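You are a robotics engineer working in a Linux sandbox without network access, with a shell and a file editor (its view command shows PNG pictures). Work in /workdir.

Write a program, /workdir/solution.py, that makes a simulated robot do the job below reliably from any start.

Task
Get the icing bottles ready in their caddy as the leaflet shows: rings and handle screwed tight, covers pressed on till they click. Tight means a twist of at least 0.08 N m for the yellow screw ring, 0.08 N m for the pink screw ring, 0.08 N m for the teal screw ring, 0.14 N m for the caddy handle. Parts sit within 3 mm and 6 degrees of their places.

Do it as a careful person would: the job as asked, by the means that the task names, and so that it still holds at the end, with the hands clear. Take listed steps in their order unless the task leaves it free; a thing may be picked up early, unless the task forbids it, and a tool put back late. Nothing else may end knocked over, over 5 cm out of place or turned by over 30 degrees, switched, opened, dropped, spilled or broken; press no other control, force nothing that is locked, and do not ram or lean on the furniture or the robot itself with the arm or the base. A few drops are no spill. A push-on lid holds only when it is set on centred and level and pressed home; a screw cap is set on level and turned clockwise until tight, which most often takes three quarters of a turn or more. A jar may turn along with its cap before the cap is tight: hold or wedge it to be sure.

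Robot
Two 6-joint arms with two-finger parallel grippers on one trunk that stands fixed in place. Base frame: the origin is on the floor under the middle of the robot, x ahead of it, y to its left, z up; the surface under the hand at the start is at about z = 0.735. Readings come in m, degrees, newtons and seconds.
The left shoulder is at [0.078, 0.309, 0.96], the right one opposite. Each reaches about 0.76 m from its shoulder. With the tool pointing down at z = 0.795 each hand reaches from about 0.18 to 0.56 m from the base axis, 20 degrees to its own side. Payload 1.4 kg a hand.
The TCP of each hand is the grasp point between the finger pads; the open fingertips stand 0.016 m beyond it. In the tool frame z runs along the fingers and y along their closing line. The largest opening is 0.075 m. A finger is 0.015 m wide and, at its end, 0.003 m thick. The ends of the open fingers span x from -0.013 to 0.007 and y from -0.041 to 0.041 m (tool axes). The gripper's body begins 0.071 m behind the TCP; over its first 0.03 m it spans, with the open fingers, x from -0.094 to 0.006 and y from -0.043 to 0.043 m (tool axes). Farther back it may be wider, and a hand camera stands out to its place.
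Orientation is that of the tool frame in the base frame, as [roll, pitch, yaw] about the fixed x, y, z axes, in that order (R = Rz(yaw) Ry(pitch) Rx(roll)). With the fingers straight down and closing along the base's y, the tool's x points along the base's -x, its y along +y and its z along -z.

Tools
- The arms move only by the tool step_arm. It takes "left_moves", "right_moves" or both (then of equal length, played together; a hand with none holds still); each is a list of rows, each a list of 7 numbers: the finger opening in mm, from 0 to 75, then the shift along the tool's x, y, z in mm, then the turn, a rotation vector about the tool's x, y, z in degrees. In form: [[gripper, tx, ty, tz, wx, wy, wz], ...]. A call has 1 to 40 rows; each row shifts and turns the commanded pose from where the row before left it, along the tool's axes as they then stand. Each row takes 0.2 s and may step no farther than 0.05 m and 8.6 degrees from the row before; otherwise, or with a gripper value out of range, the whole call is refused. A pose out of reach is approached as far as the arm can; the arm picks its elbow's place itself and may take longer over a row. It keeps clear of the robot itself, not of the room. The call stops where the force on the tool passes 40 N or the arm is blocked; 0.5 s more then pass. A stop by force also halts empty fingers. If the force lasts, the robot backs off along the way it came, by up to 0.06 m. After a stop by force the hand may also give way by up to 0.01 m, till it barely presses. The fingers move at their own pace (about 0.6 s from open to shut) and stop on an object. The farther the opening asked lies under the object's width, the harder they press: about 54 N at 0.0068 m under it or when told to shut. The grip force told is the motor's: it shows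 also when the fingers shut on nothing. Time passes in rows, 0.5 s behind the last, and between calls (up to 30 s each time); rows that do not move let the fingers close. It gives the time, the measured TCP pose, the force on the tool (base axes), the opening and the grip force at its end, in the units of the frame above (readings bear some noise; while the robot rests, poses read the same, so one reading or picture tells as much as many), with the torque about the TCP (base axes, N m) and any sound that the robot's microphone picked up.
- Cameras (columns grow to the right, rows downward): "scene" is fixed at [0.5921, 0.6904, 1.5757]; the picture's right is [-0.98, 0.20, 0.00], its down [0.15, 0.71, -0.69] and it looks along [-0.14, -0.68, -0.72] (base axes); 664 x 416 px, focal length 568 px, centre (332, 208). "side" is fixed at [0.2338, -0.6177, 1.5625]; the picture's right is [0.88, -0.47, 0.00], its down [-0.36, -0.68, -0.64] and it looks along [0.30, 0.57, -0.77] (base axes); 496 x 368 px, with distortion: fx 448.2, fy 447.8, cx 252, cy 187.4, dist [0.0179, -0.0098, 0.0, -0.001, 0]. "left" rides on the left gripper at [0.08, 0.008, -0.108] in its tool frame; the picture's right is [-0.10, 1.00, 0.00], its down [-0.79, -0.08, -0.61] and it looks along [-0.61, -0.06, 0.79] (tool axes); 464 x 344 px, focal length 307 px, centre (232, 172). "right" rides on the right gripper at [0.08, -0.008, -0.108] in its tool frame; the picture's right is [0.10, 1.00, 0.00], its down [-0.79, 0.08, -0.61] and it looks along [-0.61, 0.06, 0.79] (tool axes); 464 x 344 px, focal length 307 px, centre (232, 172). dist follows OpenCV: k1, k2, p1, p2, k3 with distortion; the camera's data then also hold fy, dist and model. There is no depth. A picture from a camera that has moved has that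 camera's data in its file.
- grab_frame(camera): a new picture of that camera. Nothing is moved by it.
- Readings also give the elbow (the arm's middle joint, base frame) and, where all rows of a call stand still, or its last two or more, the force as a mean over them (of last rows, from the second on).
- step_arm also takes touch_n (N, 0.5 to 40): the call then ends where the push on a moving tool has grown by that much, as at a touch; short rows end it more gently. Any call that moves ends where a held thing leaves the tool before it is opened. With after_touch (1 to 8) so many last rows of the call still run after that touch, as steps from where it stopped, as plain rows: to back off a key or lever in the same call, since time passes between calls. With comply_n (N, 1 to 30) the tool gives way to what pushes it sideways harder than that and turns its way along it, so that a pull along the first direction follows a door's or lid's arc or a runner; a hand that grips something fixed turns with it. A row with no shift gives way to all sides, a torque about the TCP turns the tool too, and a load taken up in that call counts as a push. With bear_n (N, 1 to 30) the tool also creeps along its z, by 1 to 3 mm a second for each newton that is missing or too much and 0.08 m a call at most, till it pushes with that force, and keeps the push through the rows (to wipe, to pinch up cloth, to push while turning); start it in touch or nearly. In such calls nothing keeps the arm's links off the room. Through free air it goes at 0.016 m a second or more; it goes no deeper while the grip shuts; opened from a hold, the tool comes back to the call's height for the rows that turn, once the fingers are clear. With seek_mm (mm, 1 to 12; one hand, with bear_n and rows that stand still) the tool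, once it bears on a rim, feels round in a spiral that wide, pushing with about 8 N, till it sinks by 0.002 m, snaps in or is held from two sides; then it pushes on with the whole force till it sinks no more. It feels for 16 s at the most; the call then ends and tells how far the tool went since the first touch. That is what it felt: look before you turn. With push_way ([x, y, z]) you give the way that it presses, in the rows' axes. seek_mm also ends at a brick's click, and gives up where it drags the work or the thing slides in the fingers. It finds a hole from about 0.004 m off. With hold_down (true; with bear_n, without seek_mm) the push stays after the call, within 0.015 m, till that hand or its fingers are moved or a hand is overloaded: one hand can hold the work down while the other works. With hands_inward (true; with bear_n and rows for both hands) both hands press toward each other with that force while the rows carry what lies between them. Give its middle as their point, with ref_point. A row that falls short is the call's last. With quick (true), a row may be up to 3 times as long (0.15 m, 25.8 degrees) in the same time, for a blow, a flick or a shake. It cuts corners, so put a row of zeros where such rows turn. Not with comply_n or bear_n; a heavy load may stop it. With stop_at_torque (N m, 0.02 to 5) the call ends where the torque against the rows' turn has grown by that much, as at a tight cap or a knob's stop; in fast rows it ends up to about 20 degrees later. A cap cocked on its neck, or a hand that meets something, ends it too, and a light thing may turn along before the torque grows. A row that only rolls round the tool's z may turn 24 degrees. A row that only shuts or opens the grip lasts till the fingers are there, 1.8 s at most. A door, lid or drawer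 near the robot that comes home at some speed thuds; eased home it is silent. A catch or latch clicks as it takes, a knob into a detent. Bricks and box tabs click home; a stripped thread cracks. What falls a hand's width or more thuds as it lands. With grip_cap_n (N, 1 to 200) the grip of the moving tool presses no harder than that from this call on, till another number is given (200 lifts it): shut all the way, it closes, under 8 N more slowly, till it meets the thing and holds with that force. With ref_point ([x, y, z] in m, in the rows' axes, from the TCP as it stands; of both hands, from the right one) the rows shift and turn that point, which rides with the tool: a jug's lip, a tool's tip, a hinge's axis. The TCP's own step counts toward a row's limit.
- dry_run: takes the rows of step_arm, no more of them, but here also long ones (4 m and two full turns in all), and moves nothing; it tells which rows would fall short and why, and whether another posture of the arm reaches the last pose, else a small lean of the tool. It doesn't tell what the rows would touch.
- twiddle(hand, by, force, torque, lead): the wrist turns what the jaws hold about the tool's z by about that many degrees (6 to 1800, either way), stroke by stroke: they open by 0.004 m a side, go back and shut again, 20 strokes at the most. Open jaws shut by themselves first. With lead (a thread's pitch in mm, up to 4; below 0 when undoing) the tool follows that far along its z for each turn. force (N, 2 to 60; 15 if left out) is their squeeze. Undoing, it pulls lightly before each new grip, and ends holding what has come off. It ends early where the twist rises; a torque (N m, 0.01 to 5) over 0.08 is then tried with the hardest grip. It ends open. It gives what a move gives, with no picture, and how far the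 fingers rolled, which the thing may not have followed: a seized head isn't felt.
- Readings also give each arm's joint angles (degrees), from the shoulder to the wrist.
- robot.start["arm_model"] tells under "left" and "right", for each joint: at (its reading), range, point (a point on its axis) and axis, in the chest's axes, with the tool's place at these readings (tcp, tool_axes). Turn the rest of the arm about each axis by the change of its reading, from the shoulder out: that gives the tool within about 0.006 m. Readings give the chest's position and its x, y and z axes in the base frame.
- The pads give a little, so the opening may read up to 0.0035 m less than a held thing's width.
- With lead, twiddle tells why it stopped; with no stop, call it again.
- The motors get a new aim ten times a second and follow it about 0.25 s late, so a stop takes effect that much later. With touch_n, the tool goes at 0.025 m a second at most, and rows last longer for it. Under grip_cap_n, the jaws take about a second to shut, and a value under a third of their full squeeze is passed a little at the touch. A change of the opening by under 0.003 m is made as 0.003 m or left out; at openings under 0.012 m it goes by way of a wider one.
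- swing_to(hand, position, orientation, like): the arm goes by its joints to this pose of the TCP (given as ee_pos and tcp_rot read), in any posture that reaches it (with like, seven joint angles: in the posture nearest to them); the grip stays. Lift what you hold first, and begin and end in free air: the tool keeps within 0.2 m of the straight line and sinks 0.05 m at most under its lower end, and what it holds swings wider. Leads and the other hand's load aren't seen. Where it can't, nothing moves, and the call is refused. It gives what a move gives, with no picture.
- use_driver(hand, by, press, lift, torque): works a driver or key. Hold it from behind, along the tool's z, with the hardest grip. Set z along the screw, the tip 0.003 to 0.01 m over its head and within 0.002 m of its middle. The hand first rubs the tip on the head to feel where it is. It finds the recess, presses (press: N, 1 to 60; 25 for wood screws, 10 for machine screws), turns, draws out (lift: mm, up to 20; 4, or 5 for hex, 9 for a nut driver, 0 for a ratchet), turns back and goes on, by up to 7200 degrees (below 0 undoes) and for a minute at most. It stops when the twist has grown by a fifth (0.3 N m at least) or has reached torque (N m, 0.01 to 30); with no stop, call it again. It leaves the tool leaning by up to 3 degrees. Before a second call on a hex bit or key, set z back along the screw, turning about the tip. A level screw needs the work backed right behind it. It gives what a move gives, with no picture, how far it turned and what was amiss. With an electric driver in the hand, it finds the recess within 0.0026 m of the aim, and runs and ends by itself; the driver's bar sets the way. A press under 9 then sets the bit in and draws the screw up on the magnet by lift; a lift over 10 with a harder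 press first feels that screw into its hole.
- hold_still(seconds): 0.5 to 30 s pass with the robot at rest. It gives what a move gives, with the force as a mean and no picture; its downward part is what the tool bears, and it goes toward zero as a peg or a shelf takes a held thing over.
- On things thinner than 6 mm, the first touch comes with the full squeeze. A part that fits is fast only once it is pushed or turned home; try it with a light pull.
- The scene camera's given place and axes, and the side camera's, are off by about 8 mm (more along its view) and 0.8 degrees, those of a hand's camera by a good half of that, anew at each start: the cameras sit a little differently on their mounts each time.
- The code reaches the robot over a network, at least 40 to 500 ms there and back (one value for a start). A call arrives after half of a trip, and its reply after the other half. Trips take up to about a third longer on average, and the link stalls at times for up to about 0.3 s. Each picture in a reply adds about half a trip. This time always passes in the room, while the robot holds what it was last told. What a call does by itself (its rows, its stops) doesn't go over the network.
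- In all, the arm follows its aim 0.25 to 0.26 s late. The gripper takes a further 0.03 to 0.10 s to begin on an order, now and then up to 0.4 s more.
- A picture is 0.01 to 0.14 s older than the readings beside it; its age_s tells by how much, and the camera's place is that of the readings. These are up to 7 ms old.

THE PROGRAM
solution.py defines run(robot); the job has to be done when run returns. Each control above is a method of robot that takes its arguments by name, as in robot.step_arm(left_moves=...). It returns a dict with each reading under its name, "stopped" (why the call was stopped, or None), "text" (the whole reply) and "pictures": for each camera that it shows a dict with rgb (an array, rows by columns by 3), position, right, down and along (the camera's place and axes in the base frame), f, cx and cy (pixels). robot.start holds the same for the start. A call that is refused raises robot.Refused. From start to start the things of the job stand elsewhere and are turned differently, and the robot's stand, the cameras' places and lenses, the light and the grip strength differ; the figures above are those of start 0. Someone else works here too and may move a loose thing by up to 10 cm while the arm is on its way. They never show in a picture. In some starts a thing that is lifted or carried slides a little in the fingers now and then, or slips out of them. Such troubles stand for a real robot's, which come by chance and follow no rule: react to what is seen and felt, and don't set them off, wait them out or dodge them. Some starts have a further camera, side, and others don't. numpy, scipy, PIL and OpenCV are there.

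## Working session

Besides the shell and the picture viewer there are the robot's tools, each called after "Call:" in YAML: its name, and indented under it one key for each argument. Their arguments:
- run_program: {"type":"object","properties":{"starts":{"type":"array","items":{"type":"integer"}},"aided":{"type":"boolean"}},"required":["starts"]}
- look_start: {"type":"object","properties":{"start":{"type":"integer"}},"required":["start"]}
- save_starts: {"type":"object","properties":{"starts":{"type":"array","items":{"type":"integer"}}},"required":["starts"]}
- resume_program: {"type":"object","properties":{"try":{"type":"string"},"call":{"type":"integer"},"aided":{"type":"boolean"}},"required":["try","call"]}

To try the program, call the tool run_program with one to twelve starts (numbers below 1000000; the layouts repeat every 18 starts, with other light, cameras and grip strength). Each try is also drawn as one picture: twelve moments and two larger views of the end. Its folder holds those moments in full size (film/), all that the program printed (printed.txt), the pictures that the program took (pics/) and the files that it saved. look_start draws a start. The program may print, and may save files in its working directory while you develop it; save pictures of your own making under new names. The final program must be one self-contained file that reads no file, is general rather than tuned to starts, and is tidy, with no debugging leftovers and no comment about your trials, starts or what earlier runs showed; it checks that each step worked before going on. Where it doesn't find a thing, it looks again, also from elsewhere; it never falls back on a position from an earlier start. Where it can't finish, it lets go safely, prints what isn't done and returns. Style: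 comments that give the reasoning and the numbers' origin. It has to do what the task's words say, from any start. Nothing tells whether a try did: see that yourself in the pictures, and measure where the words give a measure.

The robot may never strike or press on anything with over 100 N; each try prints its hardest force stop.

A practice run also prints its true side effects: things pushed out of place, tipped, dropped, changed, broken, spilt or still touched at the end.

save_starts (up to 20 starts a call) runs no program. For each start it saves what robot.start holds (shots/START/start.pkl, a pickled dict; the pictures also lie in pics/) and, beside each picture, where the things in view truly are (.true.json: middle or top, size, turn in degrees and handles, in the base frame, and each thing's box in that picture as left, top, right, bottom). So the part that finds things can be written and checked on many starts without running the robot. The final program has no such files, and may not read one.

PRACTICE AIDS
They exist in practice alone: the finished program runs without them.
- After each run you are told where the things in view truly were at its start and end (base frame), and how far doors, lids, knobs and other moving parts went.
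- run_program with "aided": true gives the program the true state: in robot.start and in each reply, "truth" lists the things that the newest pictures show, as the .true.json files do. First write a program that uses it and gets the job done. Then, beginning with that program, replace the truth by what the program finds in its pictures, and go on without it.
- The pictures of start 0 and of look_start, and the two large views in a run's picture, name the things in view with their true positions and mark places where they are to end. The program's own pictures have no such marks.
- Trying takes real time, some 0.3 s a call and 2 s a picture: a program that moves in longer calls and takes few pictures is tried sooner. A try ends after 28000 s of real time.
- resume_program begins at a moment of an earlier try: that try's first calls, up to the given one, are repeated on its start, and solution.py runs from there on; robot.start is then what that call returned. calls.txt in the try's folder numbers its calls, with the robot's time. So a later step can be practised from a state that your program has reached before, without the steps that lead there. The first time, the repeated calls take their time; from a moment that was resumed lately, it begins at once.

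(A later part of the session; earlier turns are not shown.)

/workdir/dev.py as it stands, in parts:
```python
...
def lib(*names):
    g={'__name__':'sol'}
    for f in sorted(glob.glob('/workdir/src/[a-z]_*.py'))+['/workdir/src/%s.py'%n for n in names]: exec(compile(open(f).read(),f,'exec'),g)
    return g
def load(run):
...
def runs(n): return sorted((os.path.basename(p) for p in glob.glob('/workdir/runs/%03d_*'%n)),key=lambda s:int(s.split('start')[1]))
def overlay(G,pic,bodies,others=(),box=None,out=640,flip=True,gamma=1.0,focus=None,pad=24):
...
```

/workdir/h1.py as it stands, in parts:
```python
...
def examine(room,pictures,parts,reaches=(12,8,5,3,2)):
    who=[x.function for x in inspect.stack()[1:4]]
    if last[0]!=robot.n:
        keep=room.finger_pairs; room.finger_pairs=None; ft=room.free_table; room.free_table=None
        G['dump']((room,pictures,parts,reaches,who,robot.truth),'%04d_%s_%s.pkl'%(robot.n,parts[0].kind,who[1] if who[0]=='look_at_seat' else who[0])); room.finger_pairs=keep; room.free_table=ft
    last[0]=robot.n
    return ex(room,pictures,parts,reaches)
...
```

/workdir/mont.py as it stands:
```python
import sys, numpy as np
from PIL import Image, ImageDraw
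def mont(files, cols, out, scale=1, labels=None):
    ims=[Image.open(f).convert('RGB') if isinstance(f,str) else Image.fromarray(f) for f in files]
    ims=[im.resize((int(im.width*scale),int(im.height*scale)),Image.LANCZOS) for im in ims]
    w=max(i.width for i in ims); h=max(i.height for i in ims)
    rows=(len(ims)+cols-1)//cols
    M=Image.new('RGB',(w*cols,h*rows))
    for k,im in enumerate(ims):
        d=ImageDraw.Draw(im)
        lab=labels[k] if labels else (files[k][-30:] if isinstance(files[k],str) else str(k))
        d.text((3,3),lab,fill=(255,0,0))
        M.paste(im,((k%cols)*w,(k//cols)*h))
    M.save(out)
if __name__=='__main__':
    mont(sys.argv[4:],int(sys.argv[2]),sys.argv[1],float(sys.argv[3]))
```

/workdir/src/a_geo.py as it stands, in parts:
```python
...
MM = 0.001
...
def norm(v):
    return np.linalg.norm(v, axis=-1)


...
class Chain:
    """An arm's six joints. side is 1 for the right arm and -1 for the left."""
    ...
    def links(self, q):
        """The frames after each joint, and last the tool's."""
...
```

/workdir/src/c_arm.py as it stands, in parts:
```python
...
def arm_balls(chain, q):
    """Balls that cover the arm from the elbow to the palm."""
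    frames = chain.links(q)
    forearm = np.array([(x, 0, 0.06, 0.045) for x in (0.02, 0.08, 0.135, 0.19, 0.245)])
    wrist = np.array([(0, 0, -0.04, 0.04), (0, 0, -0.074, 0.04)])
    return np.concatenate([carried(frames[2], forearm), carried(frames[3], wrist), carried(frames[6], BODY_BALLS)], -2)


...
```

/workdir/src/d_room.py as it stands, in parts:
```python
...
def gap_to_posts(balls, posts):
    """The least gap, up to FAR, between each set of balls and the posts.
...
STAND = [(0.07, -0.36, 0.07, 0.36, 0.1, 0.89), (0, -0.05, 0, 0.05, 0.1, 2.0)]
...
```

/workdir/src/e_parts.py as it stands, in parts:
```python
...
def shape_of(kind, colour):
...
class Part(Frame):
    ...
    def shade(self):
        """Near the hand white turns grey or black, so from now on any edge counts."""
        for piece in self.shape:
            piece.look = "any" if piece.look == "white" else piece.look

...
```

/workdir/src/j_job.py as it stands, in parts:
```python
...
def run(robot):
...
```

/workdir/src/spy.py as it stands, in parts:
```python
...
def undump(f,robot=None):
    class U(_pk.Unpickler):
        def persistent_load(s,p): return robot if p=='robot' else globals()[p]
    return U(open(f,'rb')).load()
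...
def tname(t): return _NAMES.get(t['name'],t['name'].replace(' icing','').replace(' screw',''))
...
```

```bash
cd /workdir && python3 - <<'E'
from dev import *
def show(run,ns,key,hand):
  for n,k,r in load(run):
    if n not in('note','refused') and r['n'] in ns and n!='grab_frame':
        T=[t for t in r.get('truth') or [] if key in t['name']]
        p=np.array(r[hand+'_ee_pos']); T.sort(key=lambda t:np.linalg.norm(p-t['centre']))
        print(run[4:],r['n'],n,'t%.1f'%r['time_s'],len(k.get(hand+'_moves',[])),k.get('grip_cap_n'),p,r[hand+'_tcp_rot'],'w',r[hand+'_width'],r[hand+'_grip_force'],r.get('heard'),bool(r['stopped']),[(t['centre'],t['tilt']) for t in T[:1]])
show('016_start0',range(236,246),'teal icing','left')
show('016_start0',range(357,365),'piping nozzle','right')
show('016_start0',range(850,859),'nozzle cover','right')
show('016_start11',range(129,139),'pink icing','left')
E
awk '/^== step 4/{p=1} p' runs/016_start0/say.txt | cut -c1-220 | head -12;
```

```text
start0 236 step_arm t421.6 3 30 [0.453 0.191 0.799] [-178.7, 16.0, -161.2] w 0.0437 27.0 None False [([0.455, 0.197, 0.786], 0)]
start0 237 step_arm t423.8 8 None [0.454 0.192 0.849] [-178.8, 16.0, -161.4] w 0.0437 27.1 None False [([0.455, 0.198, 0.835], 0)]
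start0 239 step_arm t425.3 0 None [0.454 0.192 0.849] [-178.8, 16.1, -161.4] w 0.0437 27.4 None False [([0.455, 0.198, 0.835], 0)]
start0 240 step_arm t430.7 0 None [0.455 0.192 0.85 ] [-178.7, 16.1, -161.4] w 0.0437 27.7 None False [([0.455, 0.198, 0.836], 0)]
start0 241 step_arm t433.6 10 None [0.457 0.193 0.949] [-178.0, 17.1, -161.2] w 0.0 39.8 None True [([0.536, 0.231, 0.757], 90)]
start0 242 step_arm t434.8 3 None [0.457 0.193 0.949] [-178.0, 17.1, -161.2] w 0.0 40.2 None False [([0.536, 0.231, 0.757], 90)]
start0 243 swing_to t435.9 0 None [0.457 0.192 0.949] [-178.0, 17.1, -161.2] w 0.0 40.2 None False [([0.536, 0.231, 0.757], 90)]
start0 244 step_arm t438.9 12 None [0.399 0.156 0.948] [-177.7, -7.0, -129.7] w 0.0 40.2 None False [([0.536, 0.231, 0.757], 90)]
start0 357 step_arm t651.0 10 None [ 0.723 -0.291  0.792] [-173.9, 47.0, -174.3] w 0.0313 0.0 None False [([0.712, -0.297, 0.752], 0)]
start0 358 step_arm t653.6 10 None [ 0.723 -0.293  0.796] [-171.6, 46.8, -172.0] w 0.0313 0.1 None False [([0.712, -0.297, 0.752], 0)]
start0 359 step_arm t655.5 7 None [ 0.724 -0.29   0.802] [-171.7, 46.7, -171.8] w 0.0313 0.0 None False [([0.712, -0.297, 0.752], 0)]
start0 360 step_arm t659.0 14 None [ 0.717 -0.287  0.764] [-172.2, 43.9, -171.9] w 0.0313 0.0 None False [([0.712, -0.297, 0.752], 0)]
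start0 361 step_arm t660.7 3 30 [ 0.72  -0.287  0.768] [-172.0, 44.5, -171.8] w 0.0 41.1 None True [([0.705, -0.291, 0.754], 15)]
start0 362 step_arm t665.3 18 None [ 0.689 -0.29   0.934] [-172.2, 42.1, -172.1] w 0.0 41.9 None False [([0.709, -0.291, 0.752], 0)]
start0 363 swing_to t666.1 0 None [ 0.689 -0.29   0.934] [-172.2, 42.1, -172.1] w 0.0 41.7 None False [([0.709, -0.291, 0.752], 0)]
start0 364 step_arm t668.9 11 None [ 0.552 -0.321  0.948] [-179.0, 20.6, -176.5] w 0.0 41.3 None False [([0.709, -0.291, 0.752], 0)]
start0 850 step_arm t1885.5 3 50 [ 0.418 -0.244  0.752] [177.6, -33.0, 126.5] w 0.0235 53.7 None False [([0.421, -0.244, 0.747], 97)]
start0 851 step_arm t1887.8 9 None [ 0.421 -0.244  0.802] [177.2, -32.7, 126.7] w 0.0235 54.2 None False [([0.424, -0.245, 0.796], 97)]
start0 853 step_arm t1892.0 0 None [ 0.421 -0.244  0.802] [177.2, -32.7, 126.7] w 0.0235 53.7 None False [([0.424, -0.245, 0.796], 97)]
start0 854 step_arm t1896.2 18 None [ 0.345 -0.257  0.95 ] [177.4, -32.6, 126.4] w 0.0235 54.0 None False [([0.348, -0.256, 0.944], 96)]
start0 855 step_arm t1897.6 32 None [ 0.358 -0.245  0.931] [175.8, -24.7, 135.5] w 0.0 36.3 thud, thud True [([0.351, -0.11, 0.746], 97)]
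start0 856 step_arm t1898.8 3 None [ 0.358 -0.245  0.932] [175.8, -24.6, 135.4] w 0.0 36.0 thud, thud False [([0.351, -0.11, 0.746], 97)]
start0 857 swing_to t1899.7 0 None [ 0.358 -0.245  0.932] [175.8, -24.6, 135.3] w 0.0 36.4 None False [([0.351, -0.11, 0.746], 97)]
start0 858 step_arm t1902.3 10 None [ 0.4   -0.198  0.95 ] [178.3, -9.8, 133.5] w 0.0 36.6 None False [([0.351, -0.11, 0.746], 97)]
start11 129 step_arm t285.9 5 None [0.323 0.148 0.798] [178.7, -12.2, 109.1] w 0.0577 0.1 None False [([0.324, 0.15, 0.786], 0)]
start11 130 step_arm t287.9 3 30 [0.323 0.148 0.798] [178.6, -12.2, 109.1] w 0.0438 30.0 None False [([0.323, 0.15, 0.786], 0)]
start11 131 step_arm t290.4 8 None [0.325 0.15  0.848] [178.5, -12.0, 109.1] w 0.0438 29.5 None False [([0.324, 0.151, 0.836], 0)]
start11 133 step_arm t293.2 7 None [0.326 0.15  0.888] [178.4, -11.9, 109.1] w 0.0438 29.5 None False [([0.324, 0.15, 0.875], 0)]
start11 134 step_arm t296.5 40 None [0.337 0.129 0.884] [176.5, -6.5, 132.2] w 0.0 43.9 None True [([0.328, 0.061, 0.757], 90)]
start11 135 step_arm t297.9 3 None [0.337 0.129 0.884] [176.4, -6.6, 132.2] w 0.0 43.9 None False [([0.328, 0.061, 0.757], 90)]
start11 136 swing_to t299.1 0 None [0.337 0.129 0.884] [176.4, -6.6, 132.2] w 0.0 44.2 None False [([0.328, 0.061, 0.757], 90)]
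start11 137 step_arm t301.8 9 None [0.304 0.156 0.948] [178.6, -7.9, 150.8] w 0.0 43.9 None False [([0.328, 0.061, 0.757], 90)]
== step 4 nozzle t 625 call 346
pick nozzle right lean 44 cost 2.9 rest None
   fit@351 noz 0.36(145) fix [-0.4 -0.1 -0.1] | err [-1.1 -0.6 -0.1] y48 t0 foot 0
   fit@353 noz 0.41(119) fix [-0.1 -0.1  0.2] | err [-0.9 -0.6 -0.1] y48 t0 foot 0
  at [-8.5 -7.6 -7.3] [-4.8 -1.0  1.1]
  grip width 0.0 of 17.9 force 41.1
TROUBLE the nozzle is not where it was [None, 'stopped in row 2 (right hand): the held thing left the tool; the commanded pose is now the measured one'] [ 6.1 -6.6 -2.1] y55 t15 foot -1
  find nozzle [('0.55', 0, array([ 709.4, -291.7,  751.9])), ('0.32', 1, array([ 453.0, -575.5,  743.2])), ('0.29', 1, array([ 525.8, -574.5,  743.2]))] [ 2.1 -6.6 -0.1] y54 t0 foot 0
pick nozzle right lean 44 cost 2.9 rest None
   fit@380 noz 0.39(139) fix [-0.2  0.1  0.1] | err [-0.5 -1.1 -0.2] y54 t0 foot 0
   fit@382 noz 0.45(113) fix [-0.0  0.1  0.2] | err [-0.2 -0.9 -0.1] y54 t0 foot 0
  at [ 0.1 -0.4  2.1] [-2.0 -0.1 -0.8]
```

```bash
cd /workdir && cat > h5.py <<'E'
import pickle,glob,numpy as np,sys
np.set_printoptions(precision=1,suppress=True,linewidth=200,floatmode='fixed')
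for m in pickle.load(open('data/016_start0/moves.pk','rb')):
    if 347<=m['n']<=361 or 379<=m['n']<=388: print(m['n'],m['who'][0],'miss',m['miss']*1e3,'move',np.degrees(m['goal']-m['q0']),'res',np.degrees(m['q']-m['goal']),np.degrees(m['goal']))
for f in sorted(glob.glob('data/016_*/moves.pk')):
    for m in pickle.load(open(f,'rb')):
        if m['who'][:2] in(['go','reach_for'],['go','hover']) and np.hypot(*m['miss'][:2])>5.5e-3 or m['who'][1] in('travel','make_way') and np.hypot(*m['miss'][:2])>12e-3: print(f[9:16],m['n'],m['hand'][0],m['who'][:2],'miss',m['miss']*1e3,'move',np.degrees(m['goal']-m['q0']),'res',np.degrees(m['q']-m['goal']),np.degrees(m['goal'][1:4]),m['sure'])
E
python3 h5.py
```

```text
347 follow miss [0.2 0.6 3.2] move [-0.0  1.2 -9.5  8.3 -0.0 -0.0] res [ 0.0 -0.8  1.1 -0.9  0.0  0.0] [35.0 54.4 40.2 50.1 86.6 -9.0]
348 follow miss [  4.8   9.8 -16.4] move [-34.6   9.9 -14.0  -3.5   3.4   6.2] res [ 0.7  3.5 -3.3  0.5 -0.5  0.1] [ 0.4 63.5 27.3 45.7 90.1 -2.8]
349 follow miss [3.5 7.8 3.2] move [ -0.7   1.8  25.1 -27.5   0.6  -0.1] res [ 0.6  0.4 -1.2  0.2 -0.3  0.0] [ 0.4 68.8 49.1 18.6 90.1 -2.7]
352 go miss [3.4 7.1 3.4] move [-0.5  3.0  3.3 -5.7  0.3  0.0] res [ 0.5  0.3 -1.2  0.3 -0.3 -0.0] [ 0.5 72.1 51.3 13.1 90.2 -2.7]
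354 line_up miss [2.6 1.3 3.8] move [0.0 0.0 0.0 0.0 2.1 0.0] res [ 0.0  0.0 -0.6  0.1 -0.4  0.0] [ 1.0 72.4 50.1 13.5 92.0 -2.7]
355 line_up miss [4.2 1.5 6.5] move [0.0 0.0 0.0 0.3 0.4 0.0] res [ 0.2  0.0 -1.1  0.3  0.1  0.0] [ 1.0 72.4 49.5 13.9 92.0 -2.7]
356 line_up miss [3.4 2.5 6.9] move [0.0 0.0 0.0 0.8 0.4 0.0] res [ 0.2  0.0 -1.3  0.8 -0.1  0.0] [ 1.2 72.4 48.4 15.0 92.5 -2.7]
357 line_up miss [5.8 2.4 9.1] move [0.0 0.0 0.0 0.5 0.7 0.0] res [ 0.2  0.0 -1.5  0.2 -0.0  0.0] [ 1.4 72.4 47.0 16.3 93.1 -2.7]
358 line_up miss [4.4 1.4 5.7] move [ 0.0  0.0  0.0  1.1  0.7 -1.8] res [ 0.1 -0.1 -0.6 -0.5  0.0  0.4] [ 1.5 72.4 45.6 17.6 93.7 -4.5]
359 line_up miss [4.2 3.2 8.0] move [0.0 0.0 0.0 1.0 0.0 0.0] res [ 0.3 -0.0 -1.3  0.4  0.0  0.0] [ 1.6 72.4 45.0 18.2 93.7 -4.2]
360 drop miss [6.1 2.8 7.0] move [0.0 3.8 0.0 0.0 0.0 0.0] res [ 0.2  0.3 -1.6  0.1 -0.0  0.0] [ 1.9 76.2 43.7 18.6 93.7 -4.2]
381 go miss [-1.8  0.7 -0.7] move [-0.0  3.7  1.9 -5.8  0.0  0.1] res [ 0.0 -0.2  0.4  0.2 -0.0  0.1] [ 1.0 71.3 52.8 12.4 90.5 -2.3]
383 line_up miss [0.9 0.0 0.8] move [ 0.0  0.0  0.0 -1.7  0.0  0.0] res [ 0.0  0.1 -0.3  0.1  0.0  0.0] [ 1.1 71.1 53.2 10.9 90.5 -2.2]
384 drop miss [-0.4 -0.0 -1.3] move [0.0 1.2 0.0 0.0 0.0 0.0] res [ 0.0  0.1  0.0 -0.0 -0.0  0.0] [ 1.1 72.4 52.8 11.0 90.5 -2.2]
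386 rise miss [-0.6  0.1 -1.3] move [-0.0 -5.3 -1.2  6.5 -0.0 -0.0] res [ 0.0  0.2 -0.2  0.3  0.0  0.0] [ 1.0 67.2 51.7 17.0 90.5 -2.2]
388 follow miss [-1.0 -0.1 -1.3] move [-0.0 -0.0 -0.0  0.1 -0.0 -0.0] res [ 0.0  0.1  0.0  0.2 -0.1 -0.1] [  9.0  12.4 110.8  21.1  57.6 -39.0]
start0/ 309 r ['go', 'reach_for'] miss [2.5 7.4 2.7] move [-0.5  2.8  3.4 -5.6  0.6  0.2] res [ 0.5  0.3 -0.9  0.1 -0.4  0.1] [66.6 58.0 20.2] True
start0/ 352 r ['go', 'reach_for'] miss [3.4 7.1 3.4] move [-0.5  3.0  3.3 -5.7  0.3  0.0] res [ 0.5  0.3 -1.2  0.3 -0.3 -0.0] [72.1 51.3 13.1] True
start0/ 855 r ['follow', 'travel'] miss [ -95.3 -327.1  -28.4] move [ 62.6   2.1  -3.1 -73.9  59.4 -16.4] res [-57.4  -2.0   2.7  67.8 -54.5  15.1] [30.7 86.6 11.8] False
start11 134 l ['follow', 'travel'] miss [-196.2  102.0   -2.6] move [-16.0  21.7 -33.1 -12.4 -20.7 140.2] res [  13.7  -19.1   28.1   11.1   17.9 -120.1] [48.8 63.5 54.0] False
start11 150 r ['go', 'reach_for'] miss [ -3.2 -10.2  -5.9] move [ 0.2  4.9  0.9 -7.4  0.0  0.3] res [ 0.1 -0.2  2.4 -0.7  1.3 -0.2] [54.9 75.1 51.8] True
start11 306 r ['go', 'hover'] miss [-5.3 -2.7 -5.4] move [-0.2  0.8  0.7 -2.2 -1.2 -0.8] res [ 0.1 -0.2  1.2  0.1 -0.0 -0.2] [44.0 78.7 15.6] True
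start11 349 r ['go', 'hover'] miss [-3.8 -4.5 -8.9] move [-0.1 -1.1  4.4 -6.4  0.1  0.6] res [-0.1  0.4  0.9  0.2 -0.1 -0.5] [39.9 82.3 22.2] True
start11 684 r ['go', 'hover'] miss [-5.8 -2.8 -5.0] move [ 0.1  0.4  1.3 -3.0  1.0  0.8] res [ 0.1 -0.1  1.0  0.5 -0.2 -0.8] [30.9 88.9 30.8] True
start11 706 r ['go', 'reach_for'] miss [-3.2 -5.8  4.4] move [-0.2  0.0  7.4 -8.1 -0.5 -0.3] res [-0.2 -0.7  0.3  1.4  0.4 -0.2] [53.8 53.1 70.4] True
start11 713 r ['go', 'reach_for'] miss [-4.8 -4.1  5.4] move [-0.0 -0.1  6.5 -7.7 -0.1 -0.3] res [-0.0 -0.6 -0.1  1.9  0.1 -0.1] [53.7 53.4 70.3] True
start11 866 r ['go', 'hover'] miss [-1.7 -5.3 -6.3] move [-0.2  0.4  0.1 -1.4 -0.8 -0.0] res [ 0.2 -0.4  3.4 -2.3  2.2  0.0] [59.7 52.9 61.1] True
start3/ 231 r ['follow', 'travel'] miss [19.5 16.6  1.9] move [ 33.6  17.2 -34.2  16.4 -10.6 -21.2] res [-0.0  0.5 -0.8 -5.7  0.1  0.3] [60.5 31.3 85.8] True
start3/ 256 r ['follow', 'make_way'] miss [14.1 14.5  3.7] move [ 0.0  1.4 -7.2  5.9  0.0  0.0] res [-0.0 -0.3  0.2 -5.2 -0.1 -0.1] [59.0 30.8 85.7] True
start3/ 790 l ['go', 'reach_for'] miss [-7.3  7.9 -9.4] move [ 0.5  2.1  1.3 -5.0 -0.3 -0.2] res [-0.5  0.3  0.8  0.9  0.3  0.2] [66.2 56.6 28.1] True
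start3/ 1000 l ['go', 'reach_for'] miss [-5.6  1.9 -0.3] move [ -0.2   4.9   4.7 -11.0  -0.6  -0.7] res [-0.2 -0.0  0.0  1.4  0.6  0.6] [ 14.0 126.2  41.4] True
start3/ 1015 l ['go', 'reach_for'] miss [-5.4  1.1 -0.4] move [  0.6   4.8   5.2 -11.4  -0.8   0.1] res [-0.5  0.0  0.2  1.2 -0.1  0.5] [ 12.8 127.9  40.9] True
start3/ 1117 l ['go', 'hover'] miss [ 0.5  8.8 -2.0] move [-1.4 -3.5  6.5 -6.5 -4.4 -2.1] res [-0.5  0.9 -0.7  2.0  0.7  0.3] [43.5 76.3 61.8] True
start3/ 1120 l ['go', 'hover'] miss [ 1.1  8.7 -0.9] move [ 0.9 -0.7  0.6 -2.0 -0.3  0.2] res [-0.8  0.5 -0.5  1.7 -0.0  0.2] [43.8 76.2 61.8] True
start3/ 1228 l ['go', 'reach_for'] miss [-1.8  5.4 -3.7] move [ 1.0  3.5  3.8 -7.7  1.5  0.4] res [-0.6  0.5 -0.0  0.9 -0.9  0.3] [39.6 84.9 57.0] True
start3/ 1243 l ['go', 'hover'] miss [-1.5  5.6 -2.5] move [ 0.9  0.4  1.5 -3.2  1.8 -0.4] res [-0.6  0.7 -0.8  1.9 -0.9  0.3] [40.5 83.3 59.2] True
start3/ 1246 l ['go', 'hover'] miss [-2.2  5.4 -2.9] move [ 0.8 -0.8  1.2 -2.2  1.5 -0.3] res [-0.1  0.6 -0.2  1.4  0.1  0.0] [40.4 83.8 58.9] True
start7/ 727 r ['follow', 'travel'] miss [13.5  1.4 -0.4] move [ -9.4  14.6 -39.0  29.4  65.9  90.1] res [ 0.1 -0.1 -0.0 -3.2 -0.2 -0.3] [56.7 33.2 85.5] True
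start8/ 159 l ['follow', 'travel'] miss [14.2 -3.7  7.0] move [-0.1 -0.2 -3.5  3.8 -0.0 -0.1] res [-0.0 -1.1  1.1 -4.5  0.0 -0.4] [66.9 27.6 78.4] True
start8/ 363 l ['follow', 'travel'] miss [19.3 -2.0 -0.1] move [ -0.1  -3.7 -25.4  29.1   0.0  -0.1] res [ 0.1 -0.5 -0.2 -4.5 -0.0 -0.2] [48.7 46.2 85.9] True
start8/ 364 l ['follow', 'travel'] miss [16.8 -9.4 -5.4] move [  29.5    0.8   -2.5    4.6   -7.3 -101.9] res [-0.2  1.4 -1.0 -3.9  0.1  0.0] [49.0 43.5 85.9] True
start8/ 671 l ['follow', 'travel'] miss [ 20.9 -12.2  -1.7] move [  0.5   5.5 -10.3  10.7  25.9 119.4] res [-0.2  1.0 -1.2 -5.0 -0.2 -0.3] [58.9 29.3 83.8] True
start8/ 912 l ['follow', 'travel'] miss [ 28.7 -16.1  13.6] move [  12.7   41.7 -106.4  137.0   47.4   64.8] res [-0.2  0.3 -2.1 -7.1 -0.2 -0.2] [50.5 27.3 85.9] True
start8/ 931 l ['follow', 'travel'] miss [11.9 -6.9  0.6] move [ -0.0   6.0 -25.5  19.5  -0.0  -0.0] res [-0.0 -0.1  0.7 -3.8  0.0 -0.0] [52.8 27.0 83.7] True
start8/ 932 l ['follow', 'travel'] miss [ 19.5 -12.1   4.4] move [-0.0  0.4 -1.2  4.1 -0.0  0.1] res [ 0.0  0.5 -1.0 -5.0  0.0  0.1] [53.0 26.5 84.1] True
start8/ 938 l ['follow', 'travel'] miss [12.8 -8.1  0.3] move [ -0.0   4.1 -12.5   8.3  -0.0  -0.0] res [ 0.0  0.7 -0.9 -3.1 -0.0  0.0] [53.2 28.6 82.8] True
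start8/ 957 l ['follow', 'travel'] miss [10.2 -6.5  6.4] move [ -0.0   3.7 -11.7   8.0  -0.0  -0.0] res [ 0.0  0.0 -1.1 -2.3  0.0  0.0] [52.5 30.2 82.0] True
start8/ 964 l ['follow', 'travel'] miss [16.1 -9.2  9.2] move [ 0.1  0.2 -1.2  2.7  0.0 -0.2] res [-0.1  0.4 -2.1 -3.3 -0.0 -0.1] [53.0 27.8 82.9] True
start8/ 968 l ['follow', 'travel'] miss [12.9 -8.1  0.4] move [ -0.0   4.1 -12.3   8.2  -0.0  -0.0] res [ 0.0  0.9 -1.1 -2.9  0.0  0.0] [52.7 28.4 82.3] True
start9/ 199 l ['go', 'reach_for'] miss [ -7.4   3.5 -17.7] move [-0.1  3.6  1.9 -9.2 -0.8 -0.3] res [ 0.1  0.7  1.4  0.3  0.1 -0.0] [77.9 32.4 22.3] True
start9/ 921 l ['go', 'reach_for'] miss [ -8.7   2.3 -14.7] move [ 0.0  0.8  3.2 -5.6  0.9  1.5] res [-0.0  1.1  0.9  0.7 -0.7 -0.0] [48.2 62.9 44.9] False
start9/ 934 l ['go', 'reach_for'] miss [ -7.7   2.3 -12.9] move [-0.4 -1.2  6.7 -8.6 -0.6 -0.1] res [ 0.0  1.1  0.4  1.0 -0.4 -0.3] [46.6 66.1 41.7] False
start9/ 947 l ['go', 'reach_for'] miss [-6.7  1.4 -8.0] move [-0.1 -0.5  5.6 -7.6  0.3  0.3] res [ 0.1  0.5  0.5  0.9 -0.3  0.0] [47.1 65.2 42.6] False
start9/ 968 l ['go', 'reach_for'] miss [ -8.0   1.9 -11.7] move [ 0.1 -1.4  7.5 -9.0  0.8  0.3] res [-0.0  1.3 -0.2  1.7 -0.8 -0.1] [46.4 66.5 41.7] False
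start9/ 986 l ['go', 'reach_for'] miss [-7.8  0.8 -8.8] move [ 0.3 -0.5  5.9 -7.8  0.7  0.1] res [ 0.1  0.5  0.7  0.8 -0.7  0.1] [46.6 66.1 42.0] False
start9/ 998 l ['go', 'reach_for'] miss [-6.3  2.7 -7.8] move [-0.4 -0.1  5.5 -7.3  0.2  0.8] res [-0.0  0.4  0.7  0.7 -0.2 -0.3] [46.8 65.7 42.5] False
start9/ 1010 l ['go', 'reach_for'] miss [-6.4  1.3 -5.9] move [ 0.1 -0.2  5.1 -7.3  0.7  0.9] res [-0.0  0.2  0.7  0.7 -0.6 -0.1] [46.9 65.5 42.6] False
```

```bash
cd /workdir && cat > h5.py <<'E'
from dev import *
np.set_printoptions(precision=1,suppress=True,linewidth=200,floatmode='fixed')
for run,ns in (('016_start8',(158,159,160,362,363,364,365,911,912,913,914)),('016_start3',(231,232,256)),('016_start7',(727,728))):
  L={r['n']:(n,k,r) for n,k,r in load(run) if n not in('note','refused')}
  for m in pickle.load(open(f'data/{run}/moves.pk','rb')):
    if m['n'] in ns: print(run[4:],m['n'],m['who'][0],m['hand'][0],'cmd',np.degrees(m['cmd']),'read',np.degrees(m['read']),L[m['n']][2][m['hand']+'_joint angles'],L[m['n']][2][m['hand']+'_contact_force'])
for run in runs(16):
  for n,k,r in load(run):
    if n in('step_arm','swing_to') and (r['stopped'] or 'reach' in r['text']) and run not in('016_start12','016_start0'): print(run,r['n'],[l[:200] for l in r['text'].split('\n') if 'reach' in l or 'stopp' in l])
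E
python3 h5.py
```

```text
start8 159 follow l cmd [ 15.4  65.1  27.4  78.7  76.6 103.5] read [ 15.5  65.0  28.3  73.7  76.7 103.4] [15.5, 65.1, 0.0, 28.1, 73.8, 76.7, 103.5] [0.1, -0.1, -1.0]
start8 160 follow l cmd [ 3.5 41.7 65.9 55.6 97.1 19.6] read [ 3.7 42.8 65.2 55.8 96.8 20.2] [3.7, 42.8, 0.0, 65.2, 55.8, 96.7, 20.1] [4.0, 0.1, 1.3]
start8 363 follow l cmd [ 5.2 47.1 45.3 86.2 92.9 -5.3] read [ 5.4 47.5 45.6 81.3 92.8 -5.3] [5.4, 47.5, 0.0, 45.6, 81.4, 92.8, -5.2] [-0.2, 0.1, -0.7]
start8 364 follow l cmd [  35.4   48.6   42.6   86.3   85.0 -107.4] read [  35.1   49.7   42.1   82.1   85.5 -107.1] [35.1, 49.7, 0.0, 42.1, 82.0, 85.4, -107.2] [0.7, -0.4, 0.4]
start8 365 follow l cmd [  34.6   54.7   42.9   78.5   85.0 -107.5] read [  34.7   56.0   42.8   79.1   85.2 -107.6] [34.8, 55.9, 0.0, 42.9, 79.0, 85.2, -107.7] [1.8, -2.2, 0.3]
start8 911 follow l cmd [ 18.9   7.2 132.4 -50.6  71.5  -2.0] read [ 18.9   8.2 133.2 -51.5  71.8  -2.0] [18.9, 8.2, 0.0, 133.2, -51.5, 71.8, -2.0] [0.3, -1.0, -1.4]
start8 912 follow l cmd [ 32.1  50.1  26.4  86.2 119.8  63.2] read [ 31.8  50.1  24.8  78.7 119.3  62.7] [31.8, 50.3, 0.0, 24.6, 78.8, 119.3, 62.7] [-1.9, 1.7, -1.5]
start8 913 follow l cmd [ 31.4  46.0  41.9  73.3 119.8  62.4] read [ 31.4  46.6  41.9  72.9 119.4  62.4] [31.4, 46.7, 0.0, 41.6, 73.0, 119.4, 62.3] [2.1, -1.1, 0.8]
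start3 231 follow r cmd [  40.9   60.0   30.5   86.1   85.5 -103.5] read [  40.8   60.2   30.1   80.1   85.9 -102.9] [40.7, 60.3, 0.0, 30.0, 80.1, 85.8, -103.0] [-0.4, 0.3, -1.5]
start3 232 follow r cmd [  40.8   59.6   33.6   82.0   85.5 -103.5] read [  40.7   59.9   35.9   80.9   85.9 -103.0] [40.7, 59.8, 0.0, 35.9, 80.9, 85.9, -103.1] [0.6, 0.4, -1.2]
start3 256 follow r cmd [ 44.6  58.6  30.0  86.0  96.7 -98.9] read [ 44.6  58.0  30.6  80.5  96.7 -99.1] [44.6, 58.2, 0.0, 30.3, 80.7, 96.8, -99.0] [-3.0, -2.9, -0.8]
start7 727 follow r cmd [ 2.9 56.3 32.4 85.8 91.0  6.7] read [ 3.1 55.9 32.8 82.2 90.5  6.2] [3.1, 56.0, 0.0, 32.7, 82.3, 90.5, 6.2] [-1.7, 0.4, -0.6]
start7 728 follow r cmd [ 3.6 57.1 63.7 53.5 91.0  6.8] read [ 3.4 56.5 63.9 53.7 90.8  6.7] [3.4, 56.4, 0.0, 64.0, 53.6, 90.8, 6.8] [-2.5, -0.2, -0.1]
016_start3 780 ["right hand out of reach, approached as far as the arm can: row 7 (row 7: the arm would meet the robot's body; short by 0.014 m and 3.0 degrees)", 'stopped in row 8 (right hand): the arm was blocked; the commanded pose is now the measured one']
016_start9 892 ['stopped in row 13 (left hand): the arm was blocked; the commanded pose is now the measured one']
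016_start9 913 ['stopped in row 12 (left hand): the arm was blocked (hand on something outside); the commanded pose is now the measured one']
016_start9 960 ['stopped in row 12 (left hand): the arm was blocked (hand on something outside); the commanded pose is now the measured one']
016_start9 978 ['stopped in row 13 (left hand): the arm was blocked (hand on something outside); the commanded pose is now the measured one']
016_start11 134 ['stopped in row 6 (left hand): the held thing left the tool; the commanded pose is now the measured one']
```

```bash
cd /workdir && cat > h5.py <<'E'
from dev import *
G=lib('spy'); globals().update({k:v for k,v in G.items() if not k.startswith('__') and k not in('load','runs')})
np.set_printoptions(precision=1,suppress=True,linewidth=200,floatmode='fixed')
M=[dict(m,run=f[14:17]) for f in sorted(glob.glob('data/016_*/moves.pk')) for m in pickle.load(open(f,'rb'))]
p=np.degrees([m['goal'][3] for m in M]); r=np.degrees([(m['q']-m['goal'])[3] for m in M]); ok=np.array([not m['stopped'] and m['sure'] for m in M])
for a in range(64,88,3):
    k=ok&(p>=a)&(p<a+3); print(a,k.sum(),np.percentile(r[k],[0,5,50,95]))
for m in M:
    if m['stopped'] and m['who'][0]=='follow' and m['run'] in('12/','3/m'):
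        ch=Chain(1 if m['hand']=='right' else -1); b=arm_balls(ch,m['read']); s=ch.links(m['read'])[1][:3,3]
        d=norm(b[7:,:3]-s)-b[7:,3]; print(m['run'],m['n'],m['who'],np.degrees(m['read']),'to shoulder %.0f'%(d.min()/MM),d.argmin(),b[7+d.argmin()]/MM,'stand %.0f'%(gap_to_posts(b,STAND)/MM))
D=[]
for m in M:
    if not m['stopped']:
        ch=Chain(1 if m['hand']=='right' else -1); b=arm_balls(ch,m['path'][::2]); s=ch.links(m['path'][::2])[1][:,None,:3,3]
        D.append((norm(b[:,7:,:3]-s)-b[:,7:,3]).min())
print(np.sort(D)[:30]/MM)
E
python3 h5.py; grep -B8 -A3 -m1 "step 12" runs/016_start3/say.txt | cut -c1-160
```

```text
64 338 [-3.1 -0.7  0.0  0.6]
67 202 [-2.9 -0.8 -0.0  0.7]
70 131 [-1.3 -0.7 -0.1  0.9]
73 99 [-1.5 -0.7 -0.1  0.6]
76 94 [-4.5 -0.7 -0.1  0.7]
79 83 [-1.9 -0.9 -0.1  0.7]
82 257 [-5.0 -0.9 -0.2  0.5]
85 50 [-7.1 -4.9 -0.4  0.5]
12/ 801 ['follow', 'watch', 'insert'] [ 19.3 -45.0 141.0  48.1  79.6 -14.9] to shoulder 43 23 [ 116.6  298.9 1002.2   14.0] stand 50
12/ 807 ['follow', 'watch', 'insert'] [ 20.6 -46.0 141.5  47.3  79.7 -15.3] to shoulder 42 23 [ 117.6  298.1 1000.6   14.0] stand 50
12/ 813 ['follow', 'watch', 'insert'] [ 22.3 -48.2 143.5  44.9  79.2 -17.0] to shoulder 40 23 [121.2 298.5 993.1  14.0] stand 50
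12/ 819 ['follow', 'watch', 'insert'] [ 23.3 -48.9 143.6  44.7  79.4 -17.0] to shoulder 40 23 [121.0 297.7 992.9  14.0] stand 50
12/ 825 ['follow', 'watch', 'insert'] [ 24.1 -49.4 143.7  44.5  79.3 -17.2] to shoulder 40 23 [121.3 297.0 992.7  14.0] stand 50
12/ 831 ['follow', 'watch', 'insert'] [ 24.6 -50.2 143.9  44.3  78.9 -17.5] to shoulder 40 23 [121.5 296.7 992.4  14.0] stand 50
12/ 837 ['follow', 'watch', 'insert'] [ 26.5 -50.7 144.1  43.8  80.4 -17.0] to shoulder 41 23 [121.7 294.9 992.4  14.0] stand 50
12/ 843 ['follow', 'watch', 'insert'] [ 28.0 -51.0 144.2  43.4  81.2 -16.8] to shoulder 41 23 [121.9 293.4 992.2  14.0] stand 50
[ 53.1  58.2  62.7  68.6  93.7  94.5  95.5 106.2 112.6 112.9 112.9 115.3 117.6 117.6 118.5 119.6 121.9 123.0 123.4 124.8 125.3 125.5 125.6 126.1 126.1 126.9 128.0 128.7 128.7 128.8]
  over [-1.0 -0.8  6.0 -0.3  0.0  0.1] grip [ 0.3 -0.0 -0.4 -0.0  0.0 -0.0]
  entered [ 1.0  0.5  0.4  0.4 -0.3 -0.2] [0.2 0.4 1.1] [-0.5  1.8 -1.0] y103 t2 foot 109
   fit@779 cov 0.66(22)/0.59(69) cad 0.57(99)/0.00(0) bot 0.61(61)/0.55(60) noz 0.00(0)/0.00(0) rin 0.34(45)/0.48(113) fix [ 0.2 -0.4  0.3] [-0.4  0.3  1.2] | e
  seen [ 0.5  0.2  0.5  0.6 -1.5 -1.0]
   press 22 [-1.4 -0.6 -1.9] [-0.3  0.3  0.2] [ 0.2  1.7 -0.3] y103 t2 foot 108 snap stopped in row 8 (right hand): the arm was blocked; the commanded pose is n
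  watch d 0.31 angle 87 elev 14 free 20 cost 3.2 0
   fit@784 cov 0.61(54)/0.48(119) cad 0.58(96)/0.00(0) bot 0.66(59)/0.00(0) noz 0.00(0)/0.00(0) rin 0.35(45)/0.42(56) fix [ 0.1 -0.4  0.1] [-0.9  0.2  1.4] | er
  final [ 0.1  0.0 -0.1  0.5 -0.2  0.0] 0.50 [-1.4  1.9  0.4] y104 t0 foot 108
== step 12 handle t 2013 call 784
pick handle left lean 34 cost 7.0 rest 0
   fit@789 han 0.32(101) fix [-0.1  0.1  0.3] | err [-0.9  0.2 -0.1] y119 t87 foot -7
   fit@791 han 0.27(110) fix [-0.5  0.1  1.0] | err [-2.2  2.6 -0.1] y119 t87 foot -7
```

```bash
cd /workdir && for s in 6 3; do echo "#### $s"; awk '/^== step 13/{p=1} p' runs/016_start$s/say.txt | cut -c1-180 | head -26; done
```

```text
#### 6
== step 13 brush t 2445 call 923
pick brush left lean 0 cost 1.1 rest None
   fit@927 bru 0.15(92) fix [0.6 0.1 0.3] | err [-0.1 -0.8 -2.5] y-90 t0 foot 5
TROUBLE the brush is not where it was [None, None] [-0.1 -0.8 -2.5] y-90 t0 foot 5
  find brush [('0.41', 0, array([390.4, 395.6, 793.6])), ('0.18', 1, array([409.7, 427.8, 740.5])), ('0.14', 1, array([389.4, 401.6, 740.5]))] [-0.1 -0.8 -2.5] y-90 t0 foot 5
pick brush left lean 0 cost 1.1 rest None
   fit@940 bru 0.17(91) fix [ 0.3 -0.0  0.3] | err [-0.1 -0.5 -2.4] y-90 t0 foot 5
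   fit@942 bru 0.17(122) fix [0.5 0.0 0.7] | err [-0.1 -1.1 -2.4] y-90 t0 foot 5
  at [-0.8  0.7  0.1] [0.2 0.2 0.2]
  grip width 11.2 of 10.7 force 28.5
   fit@947 bru 0.17(136) fix [0.5 0.0 0.7] | err [-0.8  2.9 -0.5] y-90 t0 foot 54
   fit@947 bru 0.12(164) fix [0.5 0.0 0.7] | err [-1.7  6.7  0.2] y-90 t0 foot 54
   fit@947 bru 0.16(127) fix [0.5 0.0 0.7] | err [-0.7  2.6 -1.6] y-90 t0 foot 54
   fit@947 bru 0.14(134) fix [0.5 0.0 0.7] | err [-1.2  4.7 -0.1] y-90 t0 foot 54
   fit@947 bru 0.16(133) fix [0.5 0.0 0.7] | err [-0.8  2.9 -1.0] y-90 t0 foot 54
   fit@947 bru 0.22(158) fix [0.5 0.0 0.7] | err [-1.1  4.6  2.8] y-90 t0 foot 54
   fit@947 bru 0.14(154) fix [0.5 0.0 0.7] | err [-0.7  2.5  0.9] y-90 t0 foot 54
  in hand [ 3.7 -0.2 -2.6 -0.7  2.9 -0.0] width 11.2 0.17
  lead 1 [inf 0.6]
  watch d 0.39 angle 85 elev 16 free 22 cost 5.3 1
   fit@955 bru 0.16(138)/0.29(67) cad 0.46(96)/0.33(182) fix [ 0.4 -0.8  0.3] [-0.0 -0.1  0.1] | err [0.3 0.8 1.0] y-140 t10 foot 44
  over [-5.3  2.0 19.0 -0.4  0.3  0.3] grip [ 0.4 -0.1 -0.6  0.1 -0.4 -0.0]
   fit@958 bru 0.16(150)/0.33(64) cad 0.46(92)/0.35(180) fix [ 0.3 -0.7  0.7] [-0.1  0.1 -0.0] | err [0.0 1.0 0.7] y-140 t10 foot 32
  over [-4.1 -1.3  7.2 -0.6  0.5  0.2] grip [ 0.2  0.0 -0.4  0.0 -0.3  0.0]
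   fit@961 bru 0.16(158)/0.35(65) cad 0.52(86)/0.37(179) fix [ 0.1 -0.6  0.8] [-0.3  0.2 -0.0] | err [-0.1  0.8  1.0] y-140 t10 foot 32
  over [ 0.6  0.2  7.5 -0.6 -0.3 -0.1] grip [ 0.3  0.0 -0.5  0.2 -0.5  0.0]
#### 3
== step 13 brush t 2524 call 996
pick brush left lean 4 cost 0.8 rest None
   fit@999 bru 0.23(87) fix [0.3 0.1 0.2] | err [ 0.1  2.1 -2.4] y-90 t0 foot 5
   fit@1001 bru 0.08(114) fix [0.4 0.2 0.4] | err [ 3.7  3.8 -2.4] y-89 t5 foot 5
TROUBLE the brush is not where it was [None, None] [ 3.7  3.8 -2.4] y-89 t5 foot 5
  find brush [('0.34', 0, array([334.2, 297.7, 793.5])), ('0.18', 1, array([338.3, 310.7, 740.5])), ('0.14', 1, array([358.3, 269.1, 740.5]))] [ 3.7  3.8 -2.4] y-89 t5 foot 5
pick brush left lean 4 cost 0.8 rest None
   fit@1014 bru 0.15(84) fix [-0.3  0.1 -0.1] | err [-3.5  2.6 -2.5] y-89 t5 foot 5
   fit@1016 bru 0.17(110) fix [-0.1  0.1 -0.1] | err [-2.5  2.2 -2.5] y-85 t5 foot 5
  at [-0.5 -1.5 -0.2] [-1.0 -1.5  1.1]
  grip width 11.2 of 10.7 force 26.7
   fit@1023 bru 0.18(102) fix [-0.1  0.1 -0.1] | err [-1.3  1.2 -1.0] y-81 t1 foot 54
   fit@1023 bru 0.15(161) fix [-0.1  0.1 -0.1] | err [-1.2 -3.1  1.4] y-81 t1 foot 54
   fit@1023 bru 0.21(103) fix [-0.1  0.1 -0.1] | err [-1.2  2.2 -4.1] y-81 t1 foot 54
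   fit@1023 bru 0.14(109) fix [-0.1  0.1 -0.1] | err [-1.2 -1.7 -0.3] y-81 t1 foot 54
   fit@1023 bru 0.20(101) fix [-0.1  0.1 -0.1] | err [-1.2  2.0 -3.3] y-81 t1 foot 54
   fit@1023 bru 0.27(110) fix [-0.1  0.1 -0.1] | err [-1.2 -0.7  2.9] y-81 t1 foot 54
   fit@1023 bru 0.22(87) fix [-0.1  0.1 -0.1] | err [-1.3  5.1  0.7] y-81 t1 foot 54
  in hand [ 3.0 -0.1 -5.2  0.2  3.9  0.0] width 11.1 0.22
  lead 1 [inf 0.5]
  watch d 0.39 angle 78 elev 22 free 25 cost 5.1 1
   fit@1033 bru 0.19(103)/0.44(54) cad 0.55(103)/0.31(181) fix [-0.9  0.0  0.1] [ 0.6 -0.1  0.9] | err [-0.9  0.7  0.2] y51 t8 foot 38
  over [ 5.3  1.5 11.4  3.3 -1.9  1.3] grip [-0.1  0.0  0.4  0.1 -2.9  0.0]
   fit@1036 bru 0.18(106)/0.45(50) cad 0.56(97)/0.30(180) fix [-0.8  0.3  0.1] [0.6 0.1 0.9] | err [-0.9  0.8  0.8] y51 t10 foot 34
  over [ 2.8 -1.3  7.7  1.0 -0.8  0.7] grip [ 0.2  0.1 -0.4 -0.1  0.0 -0.0]
   fit@1039 bru 0.20(102)/0.49(50) cad 0.54(110)/0.30(180) fix [-1.2  0.8 -0.7] [0.6 0.3 0.8] | err [-0.7  0.5  1.8] y50 t11 foot 32
```

```bash
cd /workdir && cat > v1.py <<'E'
# v1.py run:n[:k] ... : overlays from dumped examine situations with the current source, after a fit
from dev import *
G=lib('spy'); globals().update({k:v for k,v in G.items() if not k.startswith('__') and k not in('load','runs')})
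G['say_fit']=lambda *a:None
np.set_printoptions(precision=1,suppress=True,linewidth=200,floatmode='fixed')
def sit(run,n,reshape=True):
    f=glob.glob(f'/workdir/data/016_start{run}/{int(n):04d}_*')[0]
    room,pics,parts,reaches,who,truth=undump(f,None)
    if reshape:
        for p in room.parts:
            old=p.shape; p.shape=shape_of(p.kind,p.colour)+[x for x in old if x.look is None]
            if not any(x.look=='white' for x in old): p.shade()
    return room,pics,parts,reaches,truth
def true_centre(truth,part):
    T=[t for t in truth or [] if tname(t)==part.name]
    return min(T,key=lambda t:norm(part.middle-t['centre'])) if T else None
if __name__=='__main__':
    ims=[];lab=[]
    for a in sys.argv[1:]:
        run,n=a.split(':'); room,pics,parts,reaches,truth=sit(run,n)
        s=examine(room,pics,parts,reaches); t=true_centre(truth,parts[0])
        for pic in pics:
            ims.append(overlay(G,pic,parts[:1],room.parts+[x.tool for x in room.arms],'auto',400,gamma=0.8)); lab.append('%s %.2f %s'%(a,s[parts[0]],(parts[0].middle-t['centre'])/MM if t else ''))
    mont(ims,4,'tmp/a.png',1,lab)
E
ls data/016_start6 | grep brush | head -14 | tr '\n' ' '; python3 v1.py 6:927 6:942 6:947 3:1023 6:961 3:1039
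```

```text
0927_brush_reach_for.pkl 0940_brush_reach_for.pkl 0942_brush_reach_for.pkl 0947_brush_look_in_hand.pkl 0955_brush_hover.pkl 0958_brush_hover.pkl 0961_brush_hover.pkl 0970_brush_enter.pkl 0974_brush_inspect.pkl 0978_brush_reach_for.pkl 0980_brush_reach_for.pkl 0986_brush_look_in_hand.pkl 0991_brush_hover.pkl 0994_brush_hover.pkl 
```

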